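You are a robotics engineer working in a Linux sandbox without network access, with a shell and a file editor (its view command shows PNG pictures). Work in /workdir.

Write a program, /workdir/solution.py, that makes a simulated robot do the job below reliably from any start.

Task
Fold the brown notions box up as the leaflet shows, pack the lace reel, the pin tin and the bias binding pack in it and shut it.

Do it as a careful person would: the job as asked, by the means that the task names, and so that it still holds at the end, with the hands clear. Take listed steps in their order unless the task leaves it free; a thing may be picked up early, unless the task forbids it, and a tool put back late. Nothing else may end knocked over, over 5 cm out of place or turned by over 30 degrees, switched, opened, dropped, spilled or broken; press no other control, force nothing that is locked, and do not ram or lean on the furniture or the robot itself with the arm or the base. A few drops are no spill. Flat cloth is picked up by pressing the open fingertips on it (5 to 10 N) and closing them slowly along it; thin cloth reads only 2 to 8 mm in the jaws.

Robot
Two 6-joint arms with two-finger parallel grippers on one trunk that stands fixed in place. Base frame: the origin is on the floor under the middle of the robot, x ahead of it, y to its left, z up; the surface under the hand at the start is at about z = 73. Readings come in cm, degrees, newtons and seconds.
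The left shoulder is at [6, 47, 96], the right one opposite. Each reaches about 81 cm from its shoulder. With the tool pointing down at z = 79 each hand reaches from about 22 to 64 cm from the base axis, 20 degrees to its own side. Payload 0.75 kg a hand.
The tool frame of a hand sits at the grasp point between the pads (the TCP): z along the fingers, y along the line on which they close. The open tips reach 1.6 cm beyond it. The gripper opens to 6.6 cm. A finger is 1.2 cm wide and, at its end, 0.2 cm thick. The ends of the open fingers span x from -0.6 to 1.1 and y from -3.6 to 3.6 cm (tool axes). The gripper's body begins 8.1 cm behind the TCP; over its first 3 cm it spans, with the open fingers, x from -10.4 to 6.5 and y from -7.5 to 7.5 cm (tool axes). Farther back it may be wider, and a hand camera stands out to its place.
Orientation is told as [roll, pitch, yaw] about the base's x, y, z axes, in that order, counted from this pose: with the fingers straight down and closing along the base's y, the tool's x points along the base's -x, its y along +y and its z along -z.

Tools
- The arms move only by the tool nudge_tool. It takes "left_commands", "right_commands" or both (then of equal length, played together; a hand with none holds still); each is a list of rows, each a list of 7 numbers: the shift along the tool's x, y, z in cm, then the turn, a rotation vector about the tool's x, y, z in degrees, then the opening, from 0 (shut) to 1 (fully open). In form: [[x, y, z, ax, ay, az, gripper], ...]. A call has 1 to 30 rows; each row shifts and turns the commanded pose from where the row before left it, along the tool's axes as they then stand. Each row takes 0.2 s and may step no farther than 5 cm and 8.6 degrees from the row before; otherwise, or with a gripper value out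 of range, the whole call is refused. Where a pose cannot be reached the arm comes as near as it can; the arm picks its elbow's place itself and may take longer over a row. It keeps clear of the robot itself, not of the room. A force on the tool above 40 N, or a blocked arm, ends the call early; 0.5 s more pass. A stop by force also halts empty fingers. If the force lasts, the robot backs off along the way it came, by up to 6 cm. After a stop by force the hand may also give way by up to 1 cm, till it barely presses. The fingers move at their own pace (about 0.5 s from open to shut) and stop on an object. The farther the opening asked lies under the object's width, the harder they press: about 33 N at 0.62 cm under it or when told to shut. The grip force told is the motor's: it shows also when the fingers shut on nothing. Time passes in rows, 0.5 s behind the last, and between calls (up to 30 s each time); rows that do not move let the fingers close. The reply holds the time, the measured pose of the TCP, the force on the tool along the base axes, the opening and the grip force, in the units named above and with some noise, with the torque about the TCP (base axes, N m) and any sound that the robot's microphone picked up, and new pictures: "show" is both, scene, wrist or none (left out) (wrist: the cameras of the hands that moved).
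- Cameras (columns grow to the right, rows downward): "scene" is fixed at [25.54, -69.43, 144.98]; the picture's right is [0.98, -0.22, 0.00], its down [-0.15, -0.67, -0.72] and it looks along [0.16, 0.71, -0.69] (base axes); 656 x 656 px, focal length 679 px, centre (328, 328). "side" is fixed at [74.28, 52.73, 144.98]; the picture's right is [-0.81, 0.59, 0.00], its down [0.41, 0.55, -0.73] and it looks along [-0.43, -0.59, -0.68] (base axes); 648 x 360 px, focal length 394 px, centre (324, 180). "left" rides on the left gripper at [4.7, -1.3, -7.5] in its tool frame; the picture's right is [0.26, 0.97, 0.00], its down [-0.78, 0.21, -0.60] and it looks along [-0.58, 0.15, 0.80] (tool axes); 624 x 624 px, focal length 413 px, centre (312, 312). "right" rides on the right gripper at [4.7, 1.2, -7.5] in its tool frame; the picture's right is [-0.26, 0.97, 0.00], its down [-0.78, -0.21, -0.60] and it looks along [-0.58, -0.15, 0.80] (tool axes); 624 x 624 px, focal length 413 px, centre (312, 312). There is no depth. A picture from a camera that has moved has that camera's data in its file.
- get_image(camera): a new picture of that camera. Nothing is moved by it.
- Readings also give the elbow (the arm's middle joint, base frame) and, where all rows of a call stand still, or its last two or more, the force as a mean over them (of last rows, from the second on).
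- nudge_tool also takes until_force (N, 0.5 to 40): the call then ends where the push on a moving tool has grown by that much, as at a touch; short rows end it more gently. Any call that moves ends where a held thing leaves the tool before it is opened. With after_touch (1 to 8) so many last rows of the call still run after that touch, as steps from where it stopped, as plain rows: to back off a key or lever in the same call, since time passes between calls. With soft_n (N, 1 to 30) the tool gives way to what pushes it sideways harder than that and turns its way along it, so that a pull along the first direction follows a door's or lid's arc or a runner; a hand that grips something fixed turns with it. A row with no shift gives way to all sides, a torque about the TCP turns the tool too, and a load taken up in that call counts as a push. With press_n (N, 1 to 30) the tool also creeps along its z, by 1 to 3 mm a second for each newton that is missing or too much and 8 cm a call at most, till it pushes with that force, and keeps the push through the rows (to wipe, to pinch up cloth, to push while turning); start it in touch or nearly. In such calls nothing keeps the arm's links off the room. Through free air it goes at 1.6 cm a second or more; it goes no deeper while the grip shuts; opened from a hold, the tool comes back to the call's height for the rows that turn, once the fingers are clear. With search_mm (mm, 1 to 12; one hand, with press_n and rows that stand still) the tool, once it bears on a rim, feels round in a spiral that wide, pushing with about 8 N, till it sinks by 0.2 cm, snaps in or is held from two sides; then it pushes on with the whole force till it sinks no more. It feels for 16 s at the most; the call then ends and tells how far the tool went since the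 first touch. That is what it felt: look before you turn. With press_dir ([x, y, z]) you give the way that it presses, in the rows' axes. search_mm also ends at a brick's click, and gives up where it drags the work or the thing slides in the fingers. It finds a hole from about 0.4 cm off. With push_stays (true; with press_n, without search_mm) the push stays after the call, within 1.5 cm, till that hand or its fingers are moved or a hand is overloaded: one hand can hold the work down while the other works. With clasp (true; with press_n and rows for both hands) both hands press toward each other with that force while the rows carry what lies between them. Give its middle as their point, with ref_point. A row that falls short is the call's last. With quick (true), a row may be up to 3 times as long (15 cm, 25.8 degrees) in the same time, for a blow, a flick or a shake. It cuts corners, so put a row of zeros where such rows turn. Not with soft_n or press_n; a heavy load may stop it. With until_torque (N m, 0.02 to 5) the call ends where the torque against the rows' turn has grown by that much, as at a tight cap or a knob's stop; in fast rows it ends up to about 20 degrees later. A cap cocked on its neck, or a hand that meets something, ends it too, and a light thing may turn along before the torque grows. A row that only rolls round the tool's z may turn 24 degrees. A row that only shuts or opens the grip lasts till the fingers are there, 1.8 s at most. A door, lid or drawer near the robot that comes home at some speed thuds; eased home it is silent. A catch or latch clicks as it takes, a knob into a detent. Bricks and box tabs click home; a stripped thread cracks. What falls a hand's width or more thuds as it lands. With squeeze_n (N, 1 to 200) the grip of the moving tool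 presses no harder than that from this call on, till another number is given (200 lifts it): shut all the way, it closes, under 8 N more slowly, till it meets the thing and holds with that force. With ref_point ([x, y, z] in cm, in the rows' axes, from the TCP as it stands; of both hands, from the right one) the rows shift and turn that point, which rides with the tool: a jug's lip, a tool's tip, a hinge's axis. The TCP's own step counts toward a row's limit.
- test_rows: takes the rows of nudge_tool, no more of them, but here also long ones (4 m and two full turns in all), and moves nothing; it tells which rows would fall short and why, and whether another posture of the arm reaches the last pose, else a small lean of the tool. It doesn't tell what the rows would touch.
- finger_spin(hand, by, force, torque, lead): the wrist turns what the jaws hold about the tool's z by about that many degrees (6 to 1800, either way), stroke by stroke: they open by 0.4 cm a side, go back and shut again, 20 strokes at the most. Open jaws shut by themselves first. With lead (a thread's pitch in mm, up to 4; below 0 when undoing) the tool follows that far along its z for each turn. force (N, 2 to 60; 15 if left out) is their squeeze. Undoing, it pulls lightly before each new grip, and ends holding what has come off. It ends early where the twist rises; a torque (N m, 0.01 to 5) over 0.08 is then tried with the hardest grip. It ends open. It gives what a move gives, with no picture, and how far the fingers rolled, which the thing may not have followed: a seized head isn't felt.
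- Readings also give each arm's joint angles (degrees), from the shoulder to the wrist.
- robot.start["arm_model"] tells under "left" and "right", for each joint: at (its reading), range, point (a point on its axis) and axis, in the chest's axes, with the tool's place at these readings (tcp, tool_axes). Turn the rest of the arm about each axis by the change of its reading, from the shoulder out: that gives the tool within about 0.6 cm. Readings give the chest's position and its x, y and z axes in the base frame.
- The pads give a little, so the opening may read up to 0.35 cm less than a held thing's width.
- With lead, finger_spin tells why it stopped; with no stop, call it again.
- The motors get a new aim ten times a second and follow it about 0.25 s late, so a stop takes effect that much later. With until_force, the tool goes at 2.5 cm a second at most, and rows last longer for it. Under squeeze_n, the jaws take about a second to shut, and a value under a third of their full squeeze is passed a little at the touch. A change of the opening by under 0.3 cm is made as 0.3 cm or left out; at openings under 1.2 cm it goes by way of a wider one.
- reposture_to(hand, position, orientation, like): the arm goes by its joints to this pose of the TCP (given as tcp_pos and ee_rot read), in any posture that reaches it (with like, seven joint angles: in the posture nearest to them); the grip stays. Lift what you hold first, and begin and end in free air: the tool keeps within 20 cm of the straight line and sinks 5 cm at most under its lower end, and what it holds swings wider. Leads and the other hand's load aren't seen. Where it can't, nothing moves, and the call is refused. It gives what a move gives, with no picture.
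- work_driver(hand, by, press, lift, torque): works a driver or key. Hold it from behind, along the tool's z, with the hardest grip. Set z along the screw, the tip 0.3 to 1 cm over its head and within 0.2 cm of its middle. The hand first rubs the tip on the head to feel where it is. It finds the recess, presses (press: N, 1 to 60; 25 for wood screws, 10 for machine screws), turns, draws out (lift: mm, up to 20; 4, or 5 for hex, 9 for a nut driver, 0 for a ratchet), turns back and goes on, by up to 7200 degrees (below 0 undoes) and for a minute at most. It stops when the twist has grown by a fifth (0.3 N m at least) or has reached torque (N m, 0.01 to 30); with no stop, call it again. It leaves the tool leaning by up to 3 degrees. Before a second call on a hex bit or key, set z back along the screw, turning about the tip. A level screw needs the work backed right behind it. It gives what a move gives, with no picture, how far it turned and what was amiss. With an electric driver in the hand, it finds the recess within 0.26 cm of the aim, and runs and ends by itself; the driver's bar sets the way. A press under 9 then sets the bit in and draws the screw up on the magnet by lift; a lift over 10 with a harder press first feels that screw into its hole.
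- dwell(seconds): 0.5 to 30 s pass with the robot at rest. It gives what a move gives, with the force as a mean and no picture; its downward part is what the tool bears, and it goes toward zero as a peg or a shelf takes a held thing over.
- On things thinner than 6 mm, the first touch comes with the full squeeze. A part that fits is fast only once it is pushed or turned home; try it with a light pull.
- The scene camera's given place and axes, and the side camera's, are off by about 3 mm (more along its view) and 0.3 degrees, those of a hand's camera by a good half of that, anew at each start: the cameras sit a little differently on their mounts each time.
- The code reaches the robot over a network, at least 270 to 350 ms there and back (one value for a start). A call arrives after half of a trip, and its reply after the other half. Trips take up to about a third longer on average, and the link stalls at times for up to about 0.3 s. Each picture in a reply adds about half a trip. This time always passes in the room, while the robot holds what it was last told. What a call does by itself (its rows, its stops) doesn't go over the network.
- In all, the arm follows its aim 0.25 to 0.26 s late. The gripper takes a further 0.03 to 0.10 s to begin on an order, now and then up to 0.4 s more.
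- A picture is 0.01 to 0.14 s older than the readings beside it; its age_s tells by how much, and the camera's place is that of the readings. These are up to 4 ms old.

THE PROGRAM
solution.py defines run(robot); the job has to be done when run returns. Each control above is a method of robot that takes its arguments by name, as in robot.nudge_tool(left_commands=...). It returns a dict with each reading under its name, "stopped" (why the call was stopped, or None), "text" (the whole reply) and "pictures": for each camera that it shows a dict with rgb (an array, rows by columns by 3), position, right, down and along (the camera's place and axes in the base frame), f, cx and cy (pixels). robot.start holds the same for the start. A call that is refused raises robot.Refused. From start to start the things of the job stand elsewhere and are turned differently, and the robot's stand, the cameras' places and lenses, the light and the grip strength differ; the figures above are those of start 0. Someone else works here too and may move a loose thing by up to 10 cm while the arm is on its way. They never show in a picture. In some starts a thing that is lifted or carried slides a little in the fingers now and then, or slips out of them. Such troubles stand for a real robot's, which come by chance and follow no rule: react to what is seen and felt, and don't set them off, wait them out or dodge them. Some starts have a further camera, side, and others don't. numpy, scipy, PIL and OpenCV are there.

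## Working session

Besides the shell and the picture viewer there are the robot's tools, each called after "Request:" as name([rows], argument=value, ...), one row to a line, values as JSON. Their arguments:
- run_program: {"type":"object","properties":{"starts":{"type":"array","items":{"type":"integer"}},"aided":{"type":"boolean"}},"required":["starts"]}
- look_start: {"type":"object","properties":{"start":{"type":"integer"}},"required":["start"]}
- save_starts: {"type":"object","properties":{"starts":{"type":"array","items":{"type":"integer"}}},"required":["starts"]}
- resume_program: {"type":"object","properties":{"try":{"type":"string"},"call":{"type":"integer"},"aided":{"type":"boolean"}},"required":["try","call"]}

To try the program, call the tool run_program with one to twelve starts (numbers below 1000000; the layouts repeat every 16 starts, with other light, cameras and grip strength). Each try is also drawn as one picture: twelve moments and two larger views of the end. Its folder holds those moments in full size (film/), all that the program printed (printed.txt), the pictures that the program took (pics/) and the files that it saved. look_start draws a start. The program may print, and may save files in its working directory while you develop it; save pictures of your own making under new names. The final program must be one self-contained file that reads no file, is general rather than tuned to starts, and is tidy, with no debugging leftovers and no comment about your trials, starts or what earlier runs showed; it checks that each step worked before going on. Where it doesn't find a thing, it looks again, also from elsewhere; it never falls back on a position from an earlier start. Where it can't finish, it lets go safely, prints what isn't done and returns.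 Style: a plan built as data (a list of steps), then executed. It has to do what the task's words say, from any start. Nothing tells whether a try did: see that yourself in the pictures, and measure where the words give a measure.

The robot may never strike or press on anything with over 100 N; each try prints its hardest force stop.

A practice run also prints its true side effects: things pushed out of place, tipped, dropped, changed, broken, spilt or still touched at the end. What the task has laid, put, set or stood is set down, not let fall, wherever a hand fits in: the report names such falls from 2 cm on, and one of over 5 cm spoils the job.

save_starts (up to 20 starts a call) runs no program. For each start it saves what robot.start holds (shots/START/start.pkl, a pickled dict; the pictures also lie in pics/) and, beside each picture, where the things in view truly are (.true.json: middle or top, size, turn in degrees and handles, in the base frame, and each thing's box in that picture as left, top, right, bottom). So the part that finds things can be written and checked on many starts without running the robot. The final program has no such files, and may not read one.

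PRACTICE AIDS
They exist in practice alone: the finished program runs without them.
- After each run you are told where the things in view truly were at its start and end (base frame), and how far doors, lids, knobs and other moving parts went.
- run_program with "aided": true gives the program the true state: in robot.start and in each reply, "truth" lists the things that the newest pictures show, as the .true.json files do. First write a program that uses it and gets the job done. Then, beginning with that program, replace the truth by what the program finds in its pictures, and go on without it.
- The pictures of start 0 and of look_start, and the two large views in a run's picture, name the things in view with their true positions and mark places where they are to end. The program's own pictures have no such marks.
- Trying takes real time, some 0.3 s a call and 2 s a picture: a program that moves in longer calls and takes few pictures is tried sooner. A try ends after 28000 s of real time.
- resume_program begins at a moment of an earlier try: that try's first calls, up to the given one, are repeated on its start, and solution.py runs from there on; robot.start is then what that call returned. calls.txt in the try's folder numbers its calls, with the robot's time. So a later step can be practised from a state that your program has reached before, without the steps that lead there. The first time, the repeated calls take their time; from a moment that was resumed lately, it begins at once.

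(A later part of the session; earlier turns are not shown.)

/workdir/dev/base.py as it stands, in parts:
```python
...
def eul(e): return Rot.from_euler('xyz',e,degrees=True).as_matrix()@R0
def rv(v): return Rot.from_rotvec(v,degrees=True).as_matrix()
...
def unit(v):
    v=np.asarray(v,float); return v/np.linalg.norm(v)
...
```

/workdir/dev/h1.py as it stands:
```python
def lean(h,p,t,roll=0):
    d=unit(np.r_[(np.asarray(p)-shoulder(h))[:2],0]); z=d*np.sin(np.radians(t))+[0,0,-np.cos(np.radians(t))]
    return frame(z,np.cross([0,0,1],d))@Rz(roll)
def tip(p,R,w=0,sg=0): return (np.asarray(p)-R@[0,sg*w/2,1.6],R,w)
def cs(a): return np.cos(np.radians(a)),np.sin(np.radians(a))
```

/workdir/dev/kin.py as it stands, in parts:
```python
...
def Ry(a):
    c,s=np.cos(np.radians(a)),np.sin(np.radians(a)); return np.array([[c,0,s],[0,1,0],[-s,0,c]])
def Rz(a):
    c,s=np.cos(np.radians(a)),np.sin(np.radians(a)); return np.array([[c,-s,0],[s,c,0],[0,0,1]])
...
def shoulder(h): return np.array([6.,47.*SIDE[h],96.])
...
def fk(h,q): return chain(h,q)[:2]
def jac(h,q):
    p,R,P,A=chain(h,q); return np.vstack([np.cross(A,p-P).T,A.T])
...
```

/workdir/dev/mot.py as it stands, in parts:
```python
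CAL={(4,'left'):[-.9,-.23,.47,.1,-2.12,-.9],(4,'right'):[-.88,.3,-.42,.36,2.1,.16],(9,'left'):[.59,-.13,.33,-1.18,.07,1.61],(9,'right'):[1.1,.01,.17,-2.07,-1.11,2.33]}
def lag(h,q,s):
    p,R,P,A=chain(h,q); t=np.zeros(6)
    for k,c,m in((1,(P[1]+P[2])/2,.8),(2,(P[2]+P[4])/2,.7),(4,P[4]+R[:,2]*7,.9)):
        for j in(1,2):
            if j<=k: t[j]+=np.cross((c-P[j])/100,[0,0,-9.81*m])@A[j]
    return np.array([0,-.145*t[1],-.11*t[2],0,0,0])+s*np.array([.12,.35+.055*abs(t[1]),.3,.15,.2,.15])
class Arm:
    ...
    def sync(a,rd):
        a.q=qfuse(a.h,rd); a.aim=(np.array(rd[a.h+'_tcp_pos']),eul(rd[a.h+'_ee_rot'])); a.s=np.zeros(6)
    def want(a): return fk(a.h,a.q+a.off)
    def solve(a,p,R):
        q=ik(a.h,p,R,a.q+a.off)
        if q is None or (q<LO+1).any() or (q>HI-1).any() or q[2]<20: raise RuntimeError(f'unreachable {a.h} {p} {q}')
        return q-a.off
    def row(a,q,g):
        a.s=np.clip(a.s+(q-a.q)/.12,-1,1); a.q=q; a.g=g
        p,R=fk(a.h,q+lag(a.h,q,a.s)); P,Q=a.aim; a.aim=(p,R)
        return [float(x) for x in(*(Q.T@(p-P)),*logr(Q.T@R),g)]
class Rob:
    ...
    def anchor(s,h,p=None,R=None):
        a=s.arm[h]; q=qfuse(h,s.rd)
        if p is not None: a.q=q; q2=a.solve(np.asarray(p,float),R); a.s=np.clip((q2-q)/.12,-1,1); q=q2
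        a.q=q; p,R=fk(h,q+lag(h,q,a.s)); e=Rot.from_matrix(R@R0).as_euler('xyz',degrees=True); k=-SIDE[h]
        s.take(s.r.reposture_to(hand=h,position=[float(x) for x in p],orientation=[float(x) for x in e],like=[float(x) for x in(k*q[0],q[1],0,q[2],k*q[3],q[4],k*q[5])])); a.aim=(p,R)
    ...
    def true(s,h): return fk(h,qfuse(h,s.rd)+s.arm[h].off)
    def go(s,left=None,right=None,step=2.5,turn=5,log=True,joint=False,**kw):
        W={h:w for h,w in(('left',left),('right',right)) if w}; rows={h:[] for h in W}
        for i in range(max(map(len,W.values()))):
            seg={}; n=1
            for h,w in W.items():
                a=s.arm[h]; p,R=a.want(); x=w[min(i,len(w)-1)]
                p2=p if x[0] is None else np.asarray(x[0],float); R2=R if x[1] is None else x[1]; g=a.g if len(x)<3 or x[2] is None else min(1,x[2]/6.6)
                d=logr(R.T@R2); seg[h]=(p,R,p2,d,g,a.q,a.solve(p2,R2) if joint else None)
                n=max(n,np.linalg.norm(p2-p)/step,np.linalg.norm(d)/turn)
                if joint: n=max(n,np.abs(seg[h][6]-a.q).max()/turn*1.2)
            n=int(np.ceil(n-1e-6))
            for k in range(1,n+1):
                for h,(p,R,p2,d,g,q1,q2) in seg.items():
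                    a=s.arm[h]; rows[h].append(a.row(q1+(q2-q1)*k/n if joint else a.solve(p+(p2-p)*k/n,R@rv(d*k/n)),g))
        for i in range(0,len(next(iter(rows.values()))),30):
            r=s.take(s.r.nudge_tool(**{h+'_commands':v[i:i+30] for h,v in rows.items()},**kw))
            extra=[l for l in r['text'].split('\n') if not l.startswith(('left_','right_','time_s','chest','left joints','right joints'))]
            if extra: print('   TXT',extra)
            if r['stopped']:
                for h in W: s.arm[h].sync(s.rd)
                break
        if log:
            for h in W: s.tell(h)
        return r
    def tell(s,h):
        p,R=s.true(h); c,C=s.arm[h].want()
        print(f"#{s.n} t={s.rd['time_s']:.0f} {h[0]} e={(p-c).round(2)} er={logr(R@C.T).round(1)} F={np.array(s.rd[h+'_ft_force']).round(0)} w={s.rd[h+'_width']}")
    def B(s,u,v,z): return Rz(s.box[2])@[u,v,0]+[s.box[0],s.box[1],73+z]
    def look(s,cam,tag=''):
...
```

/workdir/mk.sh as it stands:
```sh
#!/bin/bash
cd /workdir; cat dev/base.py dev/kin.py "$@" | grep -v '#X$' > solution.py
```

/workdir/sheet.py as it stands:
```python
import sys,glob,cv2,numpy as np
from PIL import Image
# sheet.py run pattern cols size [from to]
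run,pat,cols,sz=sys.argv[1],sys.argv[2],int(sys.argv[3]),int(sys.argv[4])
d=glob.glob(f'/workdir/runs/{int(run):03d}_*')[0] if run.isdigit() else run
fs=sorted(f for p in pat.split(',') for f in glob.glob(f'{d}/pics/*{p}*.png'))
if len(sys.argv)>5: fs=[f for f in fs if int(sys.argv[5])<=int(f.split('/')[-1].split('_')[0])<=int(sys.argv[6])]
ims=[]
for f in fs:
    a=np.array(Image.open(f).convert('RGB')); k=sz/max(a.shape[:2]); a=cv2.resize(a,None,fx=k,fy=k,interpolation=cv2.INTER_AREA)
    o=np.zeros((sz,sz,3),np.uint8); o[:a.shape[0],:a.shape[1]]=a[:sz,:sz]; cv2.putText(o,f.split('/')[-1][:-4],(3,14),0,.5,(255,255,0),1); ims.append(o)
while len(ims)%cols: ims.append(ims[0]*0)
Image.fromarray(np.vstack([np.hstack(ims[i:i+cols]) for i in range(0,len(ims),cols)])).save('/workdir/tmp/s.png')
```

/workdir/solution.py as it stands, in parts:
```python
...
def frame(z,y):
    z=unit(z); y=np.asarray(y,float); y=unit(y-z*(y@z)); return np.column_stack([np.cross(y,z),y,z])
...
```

```bash
cd /workdir; python3 - <<'E'
s=open('dev/mot.py').read()
s=s.replace("a.s=np.zeros(6)\n","a.s=np.zeros(6); a.w=np.zeros(6)\n",1)
s=s.replace("""    def row(a,q,g):
        a.s=np.clip(a.s+(q-a.q)/.12,-1,1); a.q=q; a.g=g
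        p,R=fk(a.h,q+lag(a.h,q,a.s));""","""    def row(a,q,g,w):
        a.s=np.clip(a.s+(q-a.q)/.12,-1,1); a.q=q; a.g=g; a.w=w
        p,R=fk(a.h,q+lag(a.h,q,a.s)-GIVE*(jac(a.h,q).T@w)/100);""")
s=s.replace("def lag(","GIVE=np.array([.87,.26,.2,.69,.33,1.5])\ndef wrench(*FP): return sum(np.r_[F,np.cross(r,F)] for F,r in FP)\ndef lag(")
s=s.replace("seg[h]=(p,R,p2,d,g,a.q,a.solve(p2,R2) if joint else None)","seg[h]=(p,R,p2,d,g,a.q,a.solve(p2,R2) if joint else None,a.w,np.asarray(x[3],float) if len(x)>3 else np.zeros(6))\n                n=max(n,np.linalg.norm((seg[h][8]-a.w)[:3])/5)")
s=s.replace("for h,(p,R,p2,d,g,q1,q2) in","for h,(p,R,p2,d,g,q1,q2,w1,w2) in").replace("R@rv(d*k/n)),g))","R@rv(d*k/n)),g,w1+(w2-w1)*k/n))")
s=s.replace("if not l.startswith(('left_',","if not l.startswith(('stops so','left_',")
s=s.replace("""w={s.rd[h+'_width']}")""","""w={s.rd[h+'_width']} g={s.rd[h+'_gripper_force']}")""")
open('dev/mot.py','w').write(s)
E
cat > dev/e10.py <<'E'
def run(robot):
    b=Rob(robot,9,[44.59,-11.59,2.57]); h='right'
    b.anchor('left',[30,36,100],eul([0,0,0])); b.anchor(h,[35,-18,92],eul([0,0,30]))
    for mode in(0,1):
        Z=Rz(b.box[2]); D=Z@eul([0,0,90]); B0=b.B(0,0,0); up=np.array([0,0,1.])
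        def P(a,w,u,z,Fi=0,Fo=0,g=None,v=-1):
            Q=Z@Ry(a)@Z.T; ri=Q@Z@[w/2,0,-1.6]; ro=Q@Z@[-w/2,0,-1.6]
            return (B0+Z@[u,v,z]-ri,Q@D,w if g is None else g,wrench((Fi*up,ri),(Fo*up,ro)))
        b.go(right=[P(-3,6.6,-7.2,5)],joint=True,log=0,**({'squeeze_n':200} if mode else {}))
        b.go(right=[P(-3,6.6,-7.2,1.3),P(-3,6.6,-7.2,.3),P(-3,6.6,-7.2,.3,10,3)],step=1); bx=b.box
        b.go(right=[P(-3,6.15,-7.2,.3,10,3)]*3+[P(-2.6,6.15,-7.2,.3,22,2)]); b.look(h); b.box=bx
        if mode==0:
            b.go(right=[P(-2.6,6.1,-7.2,.3,22,1,0)]*3,squeeze_n=10)
            for a in(2,6,12,20,30):
                w=b.rd[h+'_width']; b.go(right=[P(a,w,-7.2,.3,24,-2,0)],turn=3); t=b.look(h); b.box=bx
                if a>2 and t['left side']['now']<1: break
        else:
            for a,w in((2,5.8),(6,5.8),(12,5.5),(20,5.5),(30,5.2)):
                b.go(right=[P(a,w,-7.2,.3,24,-2)],turn=3); t=b.look(h); b.box=bx
                if a>2 and t['left side']['now']<1: break
        p,R=b.arm[h].want()
        b.go(right=[(p,R,6.6)]*3+[(p+[0,0,6],R,6.6)]); t=b.look(h)
        if t['left side']['now']>2: break
E
./mk.sh dev/mot.py dev/h1.py dev/e10.py
```

```text
(no output)
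```

Request:
run_program(starts=[9], aided=true)

```text
start 9: the program ran to its end; ended at 25 s after 19 calls; force stops 1, the hardest at 52 N; side effects: none; picture: runs/017_start9/film.png
truly, at the start (base frame, cm): brown notions box middle [44.6, -11.6, 73.1], turned 3.0 degrees; lace reel middle [44.2, 34.4, 73.9], turned -4.0 degrees; brown notions box inside top [44.6, -11.4, 73.3], turned 3.0 degrees; pin tin middle [34.6, -34.6, 73.9], turned 95.0 degrees; bias binding pack middle [32.8, 25.2, 73.8], turned -43.0 degrees; brown notions box left front ear middle [34.0, -21.6, 73.1], turned to -0.0 degrees (shut 90.0, open 0.0); brown notions box left side middle [33.5, -12.1, 73.1], turned to 0.0 degrees (shut 90.0, open 0.0); brown notions box front wall middle [45.0, -20.9, 73.1], turned to -0.0 degrees (shut 90.0, open 0.0); brown notions box wall top middle [45.1, -23.6, 73.1], turned to -0.0 degrees (shut 90.0, open 0.0); brown notions box inner wall middle [45.3, -26.3, 73.1], turned to 0.0 degrees (shut 90.0, open 0.0); brown notions box lid flap middle [43.4, 14.9, 73.1], turned to 0.0 degrees (shut 90.0, open 0.0); brown notions box left back ear middle [33.1, -2.8, 73.1], turned to 0.0 degrees (shut 90.0, open 0.0); brown notions box back wall middle [44.2, -2.3, 73.1], turned to -0.0 degrees (shut 90.0, open 0.0); brown notions box left lid wing middle [33.8, 6.4, 73.1], turned to 0.0 degrees (shut 90.0, open 0.0); brown notions box lid middle [43.8, 6.5, 73.1], turned to -0.0 degrees (shut 90.0, open 0.0); brown notions box right front ear middle [56.1, -20.6, 73.1], turned to -0.0 degrees (shut 90.0, open 0.0)
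truly, at the end (base frame, cm): brown notions box middle [44.7, -11.5, 73.2], turned 2.0 degrees; lace reel middle [44.2, 34.4, 73.9], turned -4.0 degrees; brown notions box inside top [44.7, -11.4, 73.3], turned 2.0 degrees; pin tin middle [34.6, -34.6, 73.9], turned 95.0 degrees; bias binding pack middle [32.8, 25.2, 73.8], turned -43.0 degrees; brown notions box left side middle [33.7, -12.0, 73.8], turned to 15.6 degrees (shut 90.0, open 0.0); brown notions box left front ear middle [34.1, -21.5, 73.8], turned to -0.0 degrees (shut 90.0, open 0.0); brown notions box left back ear middle [33.4, -2.7, 73.8], turned to 0.0 degrees (shut 90.0, open 0.0); brown notions box front wall middle [45.1, -20.9, 73.2], turned to 0.0 degrees (shut 90.0, open 0.0); brown notions box back wall middle [44.3, -2.2, 73.2], turned to -0.0 degrees (shut 90.0, open 0.0); brown notions box wall top middle [45.2, -23.6, 73.2], turned to -0.0 degrees (shut 90.0, open 0.0); brown notions box inner wall middle [45.3, -26.3, 73.2], turned to -0.0 degrees (shut 90.0, open 0.0); brown notions box left lid wing middle [33.9, 6.5, 73.2], turned to 0.0 degrees (shut 90.0, open 0.0); brown notions box right side middle [55.7, -11.1, 73.2], turned to 0.0 degrees (shut 90.0, open 0.0); brown notions box lid middle [43.9, 6.6, 73.2], turned to 0.0 degrees (shut 90.0, open 0.0); brown notions box right front ear middle [56.1, -20.6, 73.2], turned to 0.0 degrees (shut 90.0, open 0.0)
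truly, parts that move: brown notions box left front ear turns from 90 (shut) to 0 (open) degrees: -0 at the start, -0 to -0 on the way, -0 at the end; brown notions box left side turns from 90 (shut) to 0 (open) degrees: 0 at the start, 0 to 39.3 on the way, 15.6 at the end; brown notions box front wall turns from 90 (shut) to 0 (open) degrees: -0 at the start, -0 to -0 on the way, 0 at the end; brown notions box wall top turns from 90 (shut) to 0 (open) degrees: -0 at the start, -0 to -0 on the way, -0 at the end; brown notions box inner wall turns from 90 (shut) to 0 (open) degrees: 0 at the start, 0 to 0 on the way, -0 at the end; brown notions box lid flap turns from 90 (shut) to 0 (open) degrees: 0 at the start, 0 to 0 on the way, 0 at the end; brown notions box left back ear turns from 90 (shut) to 0 (open) degrees: 0 at the start, 0 to 0 on the way, 0 at the end; brown notions box back wall turns from 90 (shut) to 0 (open) degrees: -0 at the start, -0 to -0 on the way, -0 at the end
#4 t=9 r e=[-0.02 -0.08  0.  ] er=[-0.1 -0.  -0. ] F=[-2. -4. 23.] w=6.58 g=0.1
#5 t=11 r e=[-0.35 -0.07 -0.05] er=[-0.5  0.3  0. ] F=[-8. -8. 37.] w=6.14 g=0.1
    [6] [44.6, -11.6, 73.1] 3.0 0 
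#7 t=13 r e=[-0.15 -0.07 -0.03] er=[-0.2  0.3  0. ] F=[-7. -7. 34.] w=5.69 g=8.3
#8 t=14 r e=[-0.35 -0.05 -0.03] er=[-0.5  0.3  0. ] F=[-8. -7. 36.] w=5.67 g=8.8
    [9] [44.6, -11.6, 73.1] 3.0 0 LS=6
#10 t=16 r e=[-0.34 -0.03 -0.04] er=[-0.5  0.1 -0. ] F=[ -9. -10.  33.] w=5.64 g=8.1
    [11] [44.6, -11.6, 73.1] 2.0 0 LS=10
#12 t=18 r e=[-0.3   0.    0.01] er=[-0.3  0.6 -0.1] F=[-7. -6. 34.] w=5.59 g=8.9
    [13] [44.6, -11.6, 73.1] 2.0 0 LS=18
#14 t=20 r e=[-0.32  0.04  0.02] er=[-0.5  0.4  0. ] F=[-9. -8. 30.] w=5.51 g=9.5
    [15] [44.6, -11.6, 73.1] 2.0 0 LS=27
#16 t=23 r e=[-0.28  0.06  0.04] er=[-0.5  0.7  0.1] F=[-4. -3. 31.] w=5.38 g=8.9
    [17] [44.6, -11.6, 73.1] 2.0 0 LS=39
   TXT ['stopped in row 2 (right hand): the force on the tool passed its limit at 52 N (the readings are from after the stop); the commanded pose is now the measured one']
#18 t=25 r e=[0. 0. 0.] er=[0. 0. 0.] F=[2. 2. 6.] w=6.45 g=0.0
    [19] [44.7, -11.5, 73.2] 2.0 0 LS=16
```

```bash
cd /workdir
cat > dev/e11.py <<'E'
UP=np.array([0,0,1.])
def hinge_tool(e,phi,lam,sg): return rv(np.cross(e,UP)*phi)@frame(-UP,sg*e)@Ry(lam)
def run(robot):
    b=Rob(robot,9,[44.59,-11.59,2.57]); h='right'
    b.anchor('left',[30,36,100],eul([0,0,0])); b.anchor(h,[35,-18,92],eul([0,0,30]))
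    Z=Rz(b.box[2]); e=Z@[-1,0,0]; sg=1; O=b.B(-8.65,-2,.3)
    def P(phi,a,w,Fi=0,Fo=0,g=None,z=0,lam=0):
        R=hinge_tool(e,phi,lam,sg); ri=R@[0,-sg*w/2,1.6]; ro=R@[0,sg*w/2,1.6]
        return (O-a*e+UP*(z+.2*max(0,cs(phi)[1]))-ri,R,w if g is None else g,wrench((Fi*UP,ri),(Fo*UP,ro)))
    def look(tag=''):
        bx=b.box; t=b.look(h,tag); b.box=bx; return t
    b.go(right=[P(-3,1.45,6.6,z=5)],joint=True,log=0)
    b.go(right=[P(-3,1.45,6.6,z=1),P(-3,1.45,6.6),P(-3,1.45,6.6,8,2)],step=1)
    b.go(right=[P(-3,1.45,6.15,8,2)]*3+[P(-2.6,1.45,6.15,16,1)])
    b.go(right=[P(-2.6,1.45,5.9,16,1,0)]*3+[P(2,1.45,5.9,18,-2,0),P(20,1.45,5.7,18,-2,0),P(35,1.45,5.4,18,-2,0)],squeeze_n=10,turn=3); look('st1')
    w=b.rd[h+'_width']
    b.go(right=[P(35,1.45,w+.5,10)]*2+[P(35,1.45,w+.5,z=.2),P(35,1,6.6,z=1),P(-10,.7,6.6,z=1)]); look('rel')
    b.go(right=[P(-3,.7,6.6,z=.3),P(-3,.7,6.6),P(-3,.7,6.6,16)],step=1)
    b.go(right=[P(-3,.7,5.2,16,0,0)]*4,squeeze_n=10); look('st2')
    for phi in(5,12,20,28):
        w=b.rd[h+'_width']; b.go(right=[P(phi,.7,w,16,0,0)],turn=3); look(f'phi={phi}')
        if b.rd[h+'_width']<2: break
    def G(phi,g,d=0): R=hinge_tool(e,phi,0,sg); return (O-UP*.15-R@[0,0,1.6+.6+d],R,g)
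    b.go(right=[G(phi,0)]*3); look('face')
    for phi in(0,20,30,40):
        b.go(right=[G(phi,0)],squeeze_n=30); look(f'held {phi}')
        b.go(right=[G(phi-20,4)]*2+[G(phi-20,6.6,1)]); look('free')
        if phi==30: robot.dwell(seconds=20); look('later')
        b.go(right=[G(phi-20,6.6)]+[G(phi-20,0)]*3,log=0)
    for phi in(0,-10,-20):
        b.go(right=[G(phi,0)],squeeze_n=30); look(f'held {phi}')
        b.go(right=[G(phi+15,4)]*2+[G(phi+15,6.6,1)]); look('free')
        b.go(right=[G(phi+15,6.6)]+[G(phi+15,0)]*3,log=0)
E
./mk.sh dev/mot.py dev/h1.py dev/e11.py; python3 -c "
exec(open('solution.py').read()); print(hinge_tool(np.array([-1.,0,0]),0,0,1), eul([0,0,90]),hinge_tool(np.array([-1.,0,0]),30,0,1))"
```

```text
[[ 0. -1.  0.]
 [-1.  0.  0.]
 [ 0.  0. -1.]] [[-0. -1.  0.]
 [-1.  0.  0.]
 [ 0.  0. -1.]] [[ 0.   -0.87 -0.5 ]
 [-1.    0.    0.  ]
 [ 0.    0.5  -0.87]]
```

Request:
run_program(starts=[9], aided=true)

```text
start 9: the program ran to its end; ended at 107 s after 59 calls; force stops 0; side effects: notions box left side is still touched; picture: runs/018_start9/film.png
truly, at the start (base frame, cm): brown notions box middle [44.6, -11.6, 73.1], turned 3.0 degrees; lace reel middle [44.2, 34.4, 73.9], turned -4.0 degrees; brown notions box inside top [44.6, -11.4, 73.3], turned 3.0 degrees; pin tin middle [34.6, -34.6, 73.9], turned 95.0 degrees; bias binding pack middle [32.8, 25.2, 73.8], turned -43.0 degrees; brown notions box left front ear middle [34.0, -21.6, 73.1], turned to -0.0 degrees (shut 90.0, open 0.0); brown notions box left side middle [33.5, -12.1, 73.1], turned to 0.0 degrees (shut 90.0, open 0.0); brown notions box front wall middle [45.0, -20.9, 73.1], turned to -0.0 degrees (shut 90.0, open 0.0); brown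 notions box wall top middle [45.1, -23.6, 73.1], turned to -0.0 degrees (shut 90.0, open 0.0); brown notions box inner wall middle [45.3, -26.3, 73.1], turned to 0.0 degrees (shut 90.0, open 0.0); brown notions box lid flap middle [43.4, 14.9, 73.1], turned to 0.0 degrees (shut 90.0, open 0.0); brown notions box left back ear middle [33.1, -2.8, 73.1], turned to 0.0 degrees (shut 90.0, open 0.0); brown notions box back wall middle [44.2, -2.3, 73.1], turned to -0.0 degrees (shut 90.0, open 0.0); brown notions box left lid wing middle [33.8, 6.4, 73.1], turned to 0.0 degrees (shut 90.0, open 0.0); brown notions box lid middle [43.8, 6.5, 73.1], turned to -0.0 degrees (shut 90.0, open 0.0); brown notions box right front ear middle [56.1, -20.6, 73.1], turned to -0.0 degrees (shut 90.0, open 0.0)
truly, at the end (base frame, cm): brown notions box middle [44.7, -10.4, 73.2], turned 3.0 degrees; lace reel middle [44.2, 34.4, 73.9], turned -4.0 degrees; brown notions box inside top [44.6, -10.2, 73.3], turned 3.0 degrees; pin tin middle [34.6, -34.6, 73.9], turned 95.0 degrees; bias binding pack middle [32.8, 25.2, 73.8], turned -43.0 degrees; brown notions box left side middle [35.8, -10.8, 75.6], turned to 84.1 degrees (shut 90.0, open 0.0); brown notions box left front ear middle [36.2, -20.3, 75.5], turned to -0.0 degrees (shut 90.0, open 0.0); brown notions box front wall middle [45.1, -19.7, 73.2], turned to 0.0 degrees (shut 90.0, open 0.0); brown notions box left back ear middle [35.3, -1.6, 75.5], turned to 0.0 degrees (shut 90.0, open 0.0); brown notions box wall top middle [45.2, -22.4, 73.2], turned to -0.0 degrees (shut 90.0, open 0.0); brown notions box inner wall middle [45.4, -25.1, 73.2], turned to 0.0 degrees (shut 90.0, open 0.0); brown notions box back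 wall middle [44.2, -1.1, 73.2], turned to -0.0 degrees (shut 90.0, open 0.0); brown notions box right side middle [55.7, -9.8, 73.2], turned to 0.1 degrees (shut 90.0, open 0.0); brown notions box right front ear middle [56.2, -19.3, 73.2], turned to 0.0 degrees (shut 90.0, open 0.0); brown notions box left lid wing middle [33.8, 7.5, 73.2], turned to 0.1 degrees (shut 90.0, open 0.0); brown notions box lid middle [43.8, 7.7, 73.2], turned to 0.0 degrees (shut 90.0, open 0.0)
truly, parts that move: brown notions box left front ear turns from 90 (shut) to 0 (open) degrees: -0 at the start, -0 to -0 on the way, -0 at the end; brown notions box left side turns from 90 (shut) to 0 (open) degrees: 0 at the start, 0 to 128.5 on the way, 84.1 at the end; brown notions box front wall turns from 90 (shut) to 0 (open) degrees: -0 at the start, -0 to 0.1 on the way, 0 at the end; brown notions box wall top turns from 90 (shut) to 0 (open) degrees: -0 at the start, -0 to -0 on the way, -0 at the end; brown notions box inner wall turns from 90 (shut) to 0 (open) degrees: 0 at the start, 0 to 0 on the way, 0 at the end; brown notions box lid flap turns from 90 (shut) to 0 (open) degrees: 0 at the start, 0 to 0 on the way, 0 at the end; brown notions box left back ear turns from 90 (shut) to 0 (open) degrees: 0 at the start, 0 to 0 on the way, 0 at the end; brown notions box back wall turns from 90 (shut) to 0 (open) degrees: -0 at the start, -0.2 to 0.1 on the way, -0 at the end
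.2] 3.0 0 LS=19
#13 t=26 r e=[-0.   -0.03 -0.07] er=[-0.1  0.   0.1] F=[-4. -4. 20.] w=4.47 g=8.5
   phi=5 [14] [44.8, -11.5, 73.1] 3.0 0 LS=27
#15 t=28 r e=[-0.16  0.   -0.05] er=[-0.4  0.2  0.2] F=[-6. -5. 21.] w=4.42 g=8.0
   phi=12 [16] [44.8, -11.5, 73.1] 3.0 0 LS=35
#17 t=31 r e=[-0.18  0.02 -0.04] er=[-0.2  0.1  0.1] F=[-6. -5. 21.] w=4.37 g=7.8
   phi=20 [18] [44.8, -11.5, 73.1] 3.0 0 LS=43
#19 t=33 r e=[-0.26  0.03 -0.07] er=[-0.2  0.4 -0. ] F=[-6. -4. 22.] w=4.21 g=8.5
   phi=28 [20] [44.8, -11.5, 73.1] 3.0 0 LS=51
#21 t=35 r e=[-0.54  0.6   0.71] er=[0.2 0.3 0.5] F=[-7. -3. 12.] w=4.11 g=8.5
   face [22] [46.1, -11.0, 73.1] 2.0 0 LS=51
#23 t=38 r e=[0.71 0.51 2.3 ] er=[ 1.6 -1.  -0.7] F=[-2. -4. 25.] w=0.18 g=30.2
   held 0 [24] [45.2, -11.1, 73.1] 2.0 0 LS=90
#25 t=41 r e=[-0.05 -0.03 -0.07] er=[-0.1  0.1 -0.1] F=[ 5.  6. -8.] w=6.58 g=0.0
   free [26] [45.3, -11.1, 73.2] 2.0 0 LS=52
#28 t=46 r e=[ 0.42 -0.    0.49] er=[ 0.5 -0.7 -0. ] F=[-5. -5.  6.] w=0.18 g=29.7
   held 20 [29] [44.8, -11.1, 73.2] 3.0 0 LS=108
#30 t=49 r e=[-0.08 -0.06 -0.03] er=[-0.2  0.1  0. ] F=[ 6.  6. -7.] w=6.58 g=0.0
   free [31] [45.5, -10.9, 73.2] 4.0 0 LS=56
#33 t=53 r e=[0.29 0.01 0.34] er=[ 0.  -0.6 -0. ] F=[-7. -6.  6.] w=0.18 g=29.8
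   held 30 [34] [44.6, -11.2, 73.2] 3.0 0 LS=118
#35 t=56 r e=[-0.25  0.03 -0.12] er=[-0.1  0.3  0.2] F=[ 1.  1. -6.] w=6.58 g=0.0
   free [36] [45.8, -10.8, 73.2] 4.0 0 LS=62
   later [37] [45.8, -10.8, 73.2] 4.0 0 LS=62
#39 t=82 r e=[ 0.36 -0.01  0.37] er=[ 0.1 -0.7 -0.4] F=[-9. -6.  6.] w=0.18 g=29.8
   held 40 [40] [44.6, -11.2, 73.1] 2.0 0 LS=128
#41 t=85 r e=[-0.03 -0.25  0.02] er=[-0.4  0.1 -0.2] F=[ 1.  0. -6.] w=6.55 g=0.0
   free [42] [46.0, -10.5, 73.2] 4.0 0 LS=68
#44 t=89 r e=[ 0.09 -0.08  0.19] er=[ 0.3  0.2 -0.3] F=[ 6.  6. -3.] w=0.18 g=30.0
   held 0 [45] [44.6, -10.6, 73.2] 2.0 0 LS=90
#46 t=92 r e=[ 0.03  0.01 -0.08] er=[-0.3 -0.   0.3] F=[-0.  1. -6.] w=6.58 g=0.1
   free [47] [45.5, -10.3, 73.2] 3.0 0 LS=68
#49 t=96 r e=[0.01 0.01 0.13] er=[ 0.2  0.4 -0.3] F=[ 6.  7. -4.] w=0.18 g=30.1
   held -10 [50] [44.5, -10.4, 73.2] 2.0 0 LS=80
#51 t=98 r e=[-0.09  0.01 -0.03] er=[-0.2  0.2  0.2] F=[ 1.  1. -6.] w=6.58 g=0.1
   free [52] [44.5, -10.4, 73.2] 3.0 0 LS=68
#54 t=102 r e=[0.03 0.08 0.17] er=[ 0.2  0.4 -0.5] F=[ 4.  7. -5.] w=0.18 g=30.2
   held -20 [55] [44.6, -10.5, 73.2] 2.0 0 LS=70
#56 t=105 r e=[-0.01  0.   -0.09] er=[-0.1  0.   0. ] F=[ 5.  6. -6.] w=6.58 g=0.1
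   free [57] [44.6, -10.5, 73.2] 2.0 0 LS=68
```

```bash
cd /workdir; head -24 runs/018_start9/printed.txt | cut -c1-150; python3 sheet.py 18 right 4 360 1 45
```

```text
#4 t=9 r e=[-0.19 -0.07 -0.01] er=[-0.2  0.2  0.3] F=[-2. -4. 19.] w=6.6 g=0.1
#5 t=11 r e=[-0.41 -0.04 -0.04] er=[-0.6  0.3  0.3] F=[-8. -8. 25.] w=6.14 g=0.2
#6 t=15 r e=[-0.43  0.08 -0.04] er=[-0.3  0.5  0.5] F=[-8. -5. 24.] w=5.33 g=6.6
   st1 [7] [44.5, -11.6, 73.1] 2.0 0 LS=45
#8 t=19 r e=[-0.1   0.04 -0.07] er=[-0.2  0.3 -0.2] F=[ 6.  8. -6.] w=6.6 g=0.0
   rel [9] [44.8, -11.5, 73.2] 3.0 0 LS=19
#10 t=22 r e=[ 0.07 -0.09 -0.02] er=[-0.2  0.3  0.2] F=[-3. -7. 26.] w=6.58 g=0.0
#11 t=24 r e=[-0.01 -0.05 -0.02] er=[-0.4  0.3  0.1] F=[-1. -3. 20.] w=4.86 g=1.9
   st2 [12] [44.8, -11.5, 73.2] 3.0 0 LS=19
#13 t=26 r e=[-0.   -0.03 -0.07] er=[-0.1  0.   0.1] F=[-4. -4. 20.] w=4.47 g=8.5
   phi=5 [14] [44.8, -11.5, 73.1] 3.0 0 LS=27
#15 t=28 r e=[-0.16  0.   -0.05] er=[-0.4  0.2  0.2] F=[-6. -5. 21.] w=4.42 g=8.0
   phi=12 [16] [44.8, -11.5, 73.1] 3.0 0 LS=35
#17 t=31 r e=[-0.18  0.02 -0.04] er=[-0.2  0.1  0.1] F=[-6. -5. 21.] w=4.37 g=7.8
   phi=20 [18] [44.8, -11.5, 73.1] 3.0 0 LS=43
#19 t=33 r e=[-0.26  0.03 -0.07] er=[-0.2  0.4 -0. ] F=[-6. -4. 22.] w=4.21 g=8.5
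   phi=28 [20] [44.8, -11.5, 73.1] 3.0 0 LS=51
#21 t=35 r e=[-0.54  0.6   0.71] er=[0.2 0.3 0.5] F=[-7. -3. 12.] w=4.11 g=8.5
   face [22] [46.1, -11.0, 73.1] 2.0 0 LS=51
#23 t=38 r e=[0.71 0.51 2.3 ] er=[ 1.6 -1.  -0.7] F=[-2. -4. 25.] w=0.18 g=30.2
   held 0 [24] [45.2, -11.1, 73.1] 2.0 0 LS=90
#25 t=41 r e=[-0.05 -0.03 -0.07] er=[-0.1  0.1 -0.1] F=[ 5.  6. -8.] w=6.58 g=0.0
   free [26] [45.3, -11.1, 73.2] 2.0 0 LS=52
#28 t=46 r e=[ 0.42 -0.    0.49] er=[ 0.5 -0.7 -0. ] F=[-5. -5.  6.] w=0.18 g=29.7
```

View /workdir/tmp/s.png

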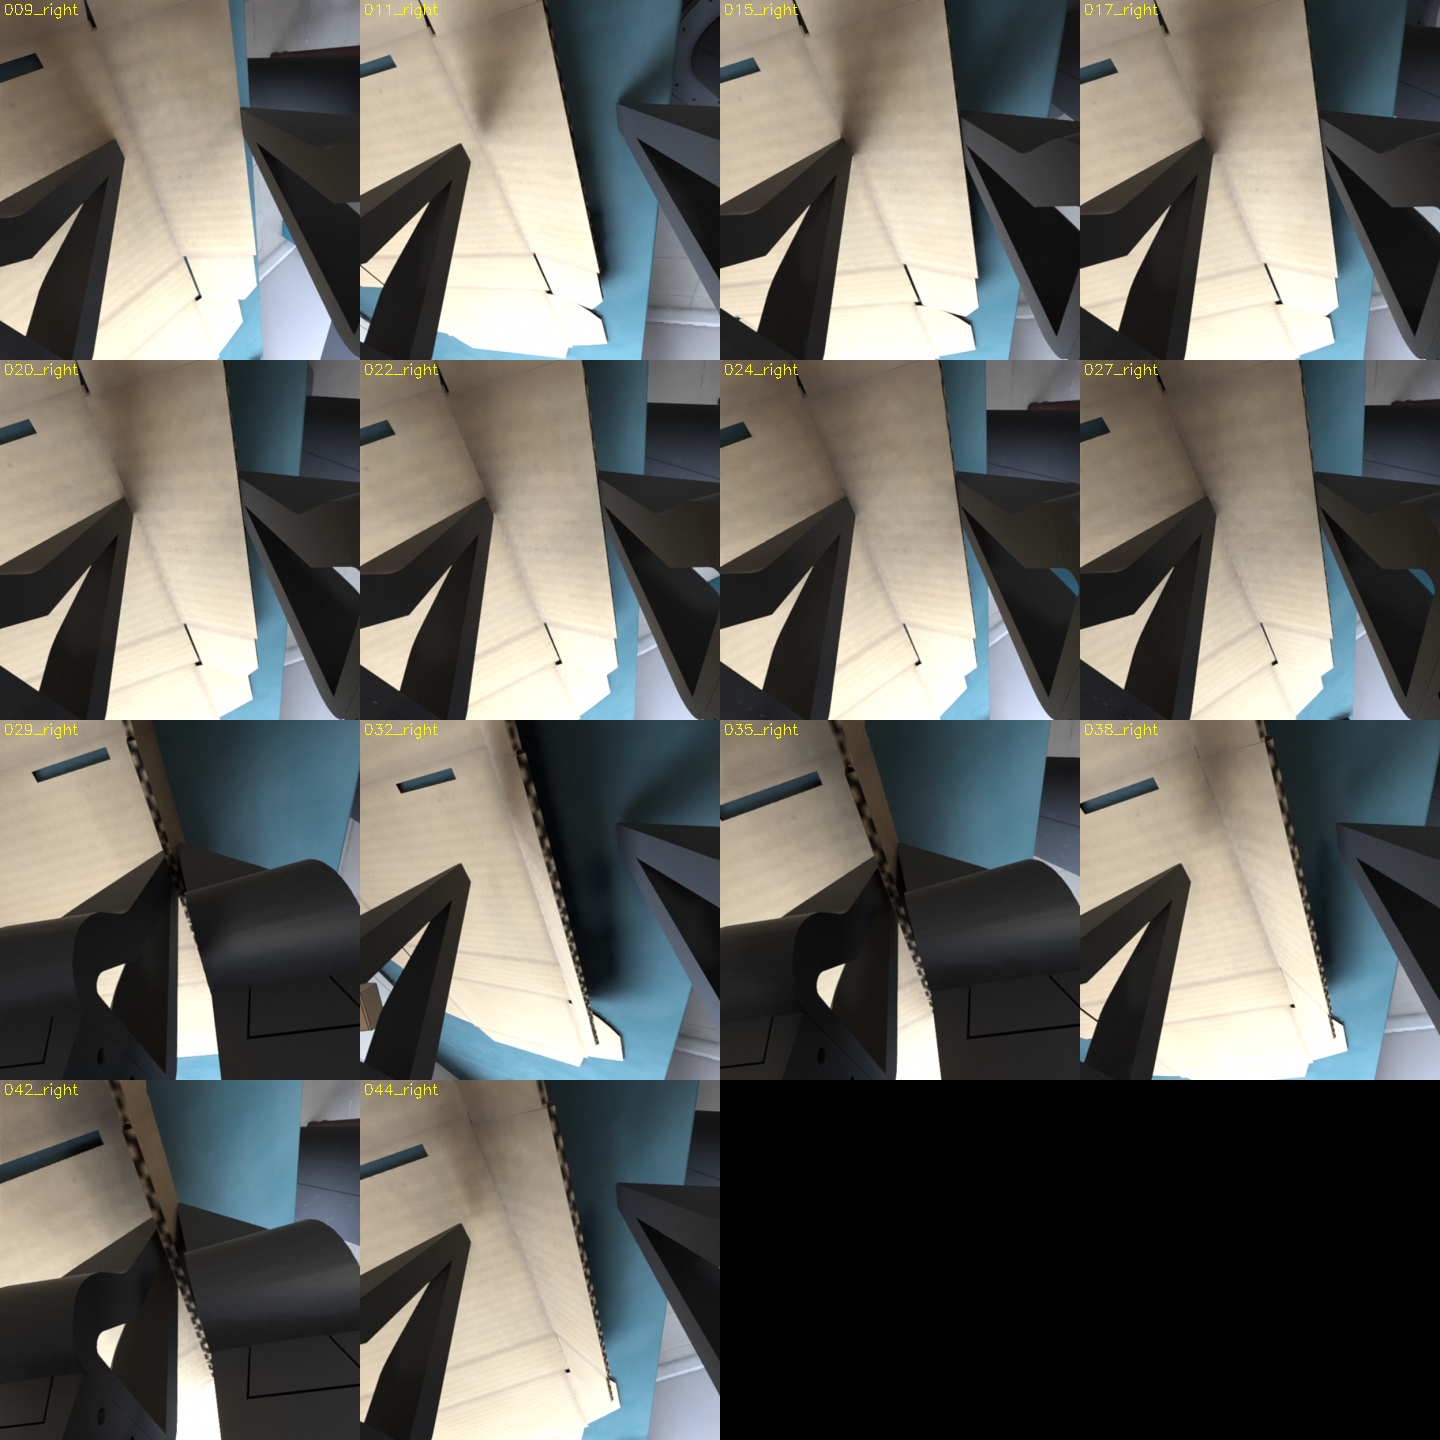

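```bash
cd /workdir
cat >> dev/h1.py <<'E'
UP=np.array([0,0,1.])
def hinge_tool(e,phi,lam,sg): return rv(np.cross(e,UP)*phi)@frame(-UP,sg*e)@Ry(lam)
def push(F,R): return wrench((np.asarray(F,float),R@[0,0,1.6]))
E
tail -12 runs/018_start9/calls.txt
cat > dev/e12.py <<'E'
def run(robot):
    b=Rob(robot,9,[44.6,-10.5,2.2]); h='right'
    b.anchor('left',[30,36,100],eul([0,0,0])); p,R=b.true(h); b.anchor(h,p+[-1,0,6],R)
    Z=Rz(b.box[2]); e=Z@[-1,0,0]; O=b.B(-8.65,-3,.15)
    def look(tag=''):
        bx=b.box; t=b.look(h,tag); b.box=bx; return t
    A=b.B(-3,13,.3); L=lean('left',A,25); c=L@[.9,0,0]
    b.go(left=[tip(A+4*UP-c,L,6.6)],joint=True,log=0)
    b.go(left=[tip(A+UP-c,L,6.6),tip(A-c,L,6.6),(*tip(A-c,L,6.6),push(16*UP,L))],step=1)
    R=hinge_tool(e,0,0,1)
    def T(th,r=3.8): c,s=cs(th); return tip(O+r*(c*e+s*UP)+.15*(s*e-c*UP),R,6.6,1)
    b.go(right=[tip(O+3*e+7*UP,R,6.6,1),tip(O+3*e+3.8*UP,R,6.6,1)],log=0)
    for th in(90,120,140,160,175,185,170,120,80):
        b.go(right=[T(th)],step=1); d=unit(np.r_[(b.true(h)[0]-shoulder(h))[:2],0]); print('   Ft',np.cross(UP,d)@b.rd[h+'_ft_force']); look(f'th={th}')
    b.go(right=[tip(O+3*e+7*UP,R,6.6,1)],log=0); look('free')
    b.go(right=[tip(O-3*e+7*UP,R,6.6,-1),tip(O-3*e+3.8*UP,R,6.6,-1)],log=0)
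    def T(th,r=3.8): c,s=cs(th); return tip(O+r*(c*e+s*UP)-.15*(s*e-c*UP),R,6.6,-1)
    for th in(60,85,30,75,5,40,70,100):
        b.go(right=[T(a) for a in np.linspace(locals().get('t0',100),th,4)],step=1.5); t0=th; look(f'th={th}')
E
./mk.sh dev/mot.py dev/h1.py dev/e12.py
```

```text
48 91.9 s get_image
49 94.0 s nudge_tool
50 95.9 s nudge_tool
51 96.2 s get_image
52 98.2 s nudge_tool
53 98.5 s get_image
54 100.7 s nudge_tool
55 102.5 s nudge_tool
56 102.8 s get_image
57 104.8 s nudge_tool
58 105.1 s get_image
59 107.3 s nudge_tool
```

Request:
resume_program(try="018_start9", call=57, aided=true)

```text
start 9: the program ran to its end; ended at 152 s after 42 calls; force stops 1, the hardest at 40 N; side effects: notions box lid is still touched; picture: runs/019_start9/film.png
truly, at the start (base frame, cm): brown notions box middle [44.6, -11.6, 73.1], turned 3.0 degrees; lace reel middle [44.2, 34.4, 73.9], turned -4.0 degrees; brown notions box inside top [44.6, -11.4, 73.3], turned 3.0 degrees; pin tin middle [34.6, -34.6, 73.9], turned 95.0 degrees; bias binding pack middle [32.8, 25.2, 73.8], turned -43.0 degrees; brown notions box left front ear middle [34.0, -21.6, 73.1], turned to -0.0 degrees (shut 90.0, open 0.0); brown notions box left side middle [33.5, -12.1, 73.1], turned to 0.0 degrees (shut 90.0, open 0.0); brown notions box front wall middle [45.0, -20.9, 73.1], turned to -0.0 degrees (shut 90.0, open 0.0); brown notions box wall top middle [45.1, -23.6, 73.1], turned to -0.0 degrees (shut 90.0, open 0.0); brown notions box inner wall middle [45.3, -26.3, 73.1], turned to 0.0 degrees (shut 90.0, open 0.0); brown notions box lid flap middle [43.4, 14.9, 73.1], turned to 0.0 degrees (shut 90.0, open 0.0); brown notions box left back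 ear middle [33.1, -2.8, 73.1], turned to 0.0 degrees (shut 90.0, open 0.0); brown notions box back wall middle [44.2, -2.3, 73.1], turned to -0.0 degrees (shut 90.0, open 0.0); brown notions box left lid wing middle [33.8, 6.4, 73.1], turned to 0.0 degrees (shut 90.0, open 0.0); brown notions box lid middle [43.8, 6.5, 73.1], turned to -0.0 degrees (shut 90.0, open 0.0); brown notions box right front ear middle [56.1, -20.6, 73.1], turned to -0.0 degrees (shut 90.0, open 0.0)
truly, at the end (base frame, cm): brown notions box middle [42.9, -11.1, 73.2], turned -2.0 degrees; lace reel middle [44.2, 34.4, 73.9], turned -4.0 degrees; brown notions box inside top [42.9, -10.9, 73.3], turned -2.0 degrees; pin tin middle [34.6, -34.6, 73.9], turned 95.0 degrees; bias binding pack middle [32.8, 25.2, 73.8], turned -43.0 degrees; brown notions box left side middle [33.3, -10.8, 75.4], turned to 67.1 degrees (shut 90.0, open 0.0); brown notions box back wall middle [43.2, -1.8, 73.2], turned to -0.0 degrees (shut 90.0, open 0.0); brown notions box lid middle [43.4, 7.0, 73.1], turned to 0.0 degrees (shut 90.0, open 0.0); brown notions box left front ear middle [32.7, -20.2, 75.2], turned to -7.7 degrees (shut 90.0, open 0.0); brown notions box left back ear middle [33.1, -1.6, 75.2], turned to -11.3 degrees (shut 90.0, open 0.0); brown notions box left lid wing middle [33.4, 7.6, 73.2], turned to 0.2 degrees (shut 90.0, open 0.0); brown notions box front wall middle [42.6, -20.4, 73.2], turned to 0.3 degrees (shut 90.0, open 0.0); brown notions box right lid wing middle [53.4, 7.0, 73.2], turned to 0.1 degrees (shut 90.0, open 0.0); brown notions box lid flap middle [43.7, 15.4, 73.2], turned to 0.0 degrees (shut 90.0, open 0.0); brown notions box right back ear middle [54.2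, -2.1, 73.2], turned to 0.2 degrees (shut 90.0, open 0.0); brown notions box wall top middle [42.5, -23.1, 73.2], turned to -0.0 degrees (shut 90.0, open 0.0)
truly, parts that move: brown notions box left front ear turns from 90 (shut) to 0 (open) degrees: -0 at the start, -26.8 to -0 on the way, -7.7 at the end; brown notions box left side turns from 90 (shut) to 0 (open) degrees: 0 at the start, 0 to 147.8 on the way, 67.1 at the end; brown notions box front wall turns from 90 (shut) to 0 (open) degrees: -0 at the start, -0 to 0.3 on the way, 0.3 at the end; brown notions box wall top turns from 90 (shut) to 0 (open) degrees: -0 at the start, -0 to -0 on the way, -0 at the end; brown notions box inner wall turns from 90 (shut) to 0 (open) degrees: 0 at the start, 0 to 0 on the way, 0 at the end; brown notions box lid flap turns from 90 (shut) to 0 (open) degrees: 0 at the start, 0 to 0 on the way, 0 at the end; brown notions box left back ear turns from 90 (shut) to 0 (open) degrees: 0 at the start, -38.6 to 0 on the way, -11.3 at the end; brown notions box back wall turns from 90 (shut) to 0 (open) degrees: -0 at the start, -0.8 to 0.1 on the way, -0 at the end
[-0.2  0.4  3.7] F=[-14. -12.  10.] w=6.6 g=0.3
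   Ft 1.1443028937311328
   th=140 [11] [44.9, -10.5, 73.1] 3.0 0 LS=123 LB=-22
#12 t=122 r e=[-0.46  0.65  0.88] er=[ 0.4 -0.4  5.2] F=[-19. -16.  18.] w=6.6 g=0.4
   Ft 1.5224433633811867
   th=160 [13] [45.0, -10.5, 73.1] 3.0 0 LS=140 LF=-5 LB=-29
#14 t=123 r e=[-0.49  0.66  1.62] er=[ 0.4 -0.5  5.2] F=[-20. -19.  29.] w=6.6 g=0.4
   Ft 0.07729424004073267
   th=175 [15] [45.1, -10.4, 73.1] 3.0 0 LS=145 LF=-15 LB=-34
   TXT ['stopped in row 1 (right hand): the force on the tool passed its limit at 40 N (the readings are from after the stop) (hand on the other arm); the commanded pose is now the measured one']
#16 t=125 r e=[0. 0. 0.] er=[0. 0. 0.] F=[-4. -1.  4.] w=6.6 g=0.6
   Ft 1.4917578568568675
   th=185 [17] [45.1, -10.4, 73.1] 3.0 0 LS=147 LF=-25 LB=-39
#18 t=127 r e=[0.03 0.69 1.17] er=[ 0.9 -1.1  2.1] F=[-6. -4. 10.] w=6.6 g=0.3
   Ft 1.1288893496813253
   th=170 [19] [45.4, -10.2, 73.1] 4.0 0 LS=148 LF=-27 LB=-36
#20 t=129 r e=[0.36 0.32 0.72] er=[ 0.8 -1.2 -0.1] F=[ 9.  8. -6.] w=6.58 g=0.1
   Ft -0.39570534372920274
   th=120 [21] [46.7, -10.4, 73.2] 6.0 0 LS=89 LF=-11 LB=-18
#22 t=131 r e=[0.36 0.36 0.61] er=[ 0.9 -1.3  0. ] F=[10.  9. -5.] w=6.58 g=0.1
   Ft -0.704604852367029
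   th=80 [23] [46.7, -10.4, 73.2] 6.0 0 LS=86 LF=-11 LB=-18
   free [25] [46.7, -10.4, 73.2] 6.0 0 LS=86 LF=-11 LB=-18
#27 t=136 r e=[0.53 0.41 0.63] er=[ 1.  -1.3  0. ] F=[ 7.  8. -5.] w=6.58 g=0.2
   th=60 [28] [44.7, -10.7, 73.2] 2.0 0 LS=70 LF=-11 LB=-14
#29 t=138 r e=[0.38 0.31 0.63] er=[ 0.9 -1.1  0.2] F=[-6. -7.  2.] w=6.58 g=0.1
   th=85 [30] [44.7, -10.8, 73.2] 2.0 0 LS=70 LF=-11 LB=-14
#31 t=140 r e=[0.7  0.45 0.76] er=[ 1.2 -1.5 -0. ] F=[2. 1. 5.] w=6.6 g=1.0
   th=30 [32] [43.7, -10.9, 73.2] 0.0 0 LS=58 LF=-6 LB=-9 BW=-1
#33 t=143 r e=[0.41 0.42 0.7 ] er=[ 1.  -1.1  0.3] F=[-5. -7.  2.] w=6.58 g=0.1
   th=75 [34] [43.6, -11.0, 73.2] 0.0 0 LS=68 LF=-8 LB=-13 BW=-1
#35 t=145 r e=[0.84 0.48 0.89] er=[ 1.3 -1.6 -0.3] F=[2. 1. 6.] w=6.6 g=0.5
   th=5 [36] [43.1, -11.0, 73.2] -1.0 0 LS=44 LF=-4 LB=-4
#37 t=147 r e=[0.36 0.35 0.64] er=[ 0.8 -0.9  0.3] F=[ 0.  1. -6.] w=6.58 g=0.1
   th=40 [38] [42.9, -11.1, 73.2] -2.0 0 LS=67 LF=-8 LB=-11
#39 t=150 r e=[0.38 0.39 0.63] er=[ 1.1 -1.2  0.2] F=[-5. -6.  0.] w=6.58 g=0.1
   th=70 [40] [42.9, -11.1, 73.2] -2.0 0 LS=67 LF=-8 LB=-11
#41 t=152 r e=[0.36 0.34 0.58] er=[ 1.2 -1.3  0.2] F=[-6. -7.  2.] w=6.58 g=0.1
   th=100 [42] [42.9, -11.1, 73.2] -2.0 0 LS=67 LF=-8 LB=-11
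```

```bash
cd /workdir; head -12 runs/019_start9/printed.txt | cut -c1-150; python3 sheet.py 19 right 4 360 1 200; python3 -c "
from PIL import Image
a=Image.open('/workdir/tmp/s.png'); a.crop((0,0,1440,720)).save('/workdir/tmp/s.png')"
```

```text
#4 t=114 l e=[-0.07  0.01 -0.  ] er=[0.2 0.1 0. ] F=[-7. 10. 29.] w=6.6 g=0.0
#6 t=116 r e=[-0.38  0.1  -0.09] er=[-0.3  0.3  0.2] F=[-9. -7.  3.] w=6.6 g=0.5
   Ft 1.4363989743335506
   th=90 [7] [44.7, -10.6, 73.2] 2.0 0 LS=83
#8 t=118 r e=[-0.56  0.26  0.01] er=[-0.5  0.6  1.5] F=[-12. -10.   6.] w=6.6 g=0.5
   Ft 1.5549616543476028
   th=120 [9] [44.9, -10.6, 73.2] 3.0 0 LS=106 LB=-13
#10 t=120 r e=[-0.57  0.43  0.38] er=[-0.2  0.4  3.7] F=[-14. -12.  10.] w=6.6 g=0.3
   Ft 1.1443028937311328
   th=140 [11] [44.9, -10.5, 73.1] 3.0 0 LS=123 LB=-22
#12 t=122 r e=[-0.46  0.65  0.88] er=[ 0.4 -0.4  5.2] F=[-19. -16.  18.] w=6.6 g=0.4
   Ft 1.5224433633811867
```

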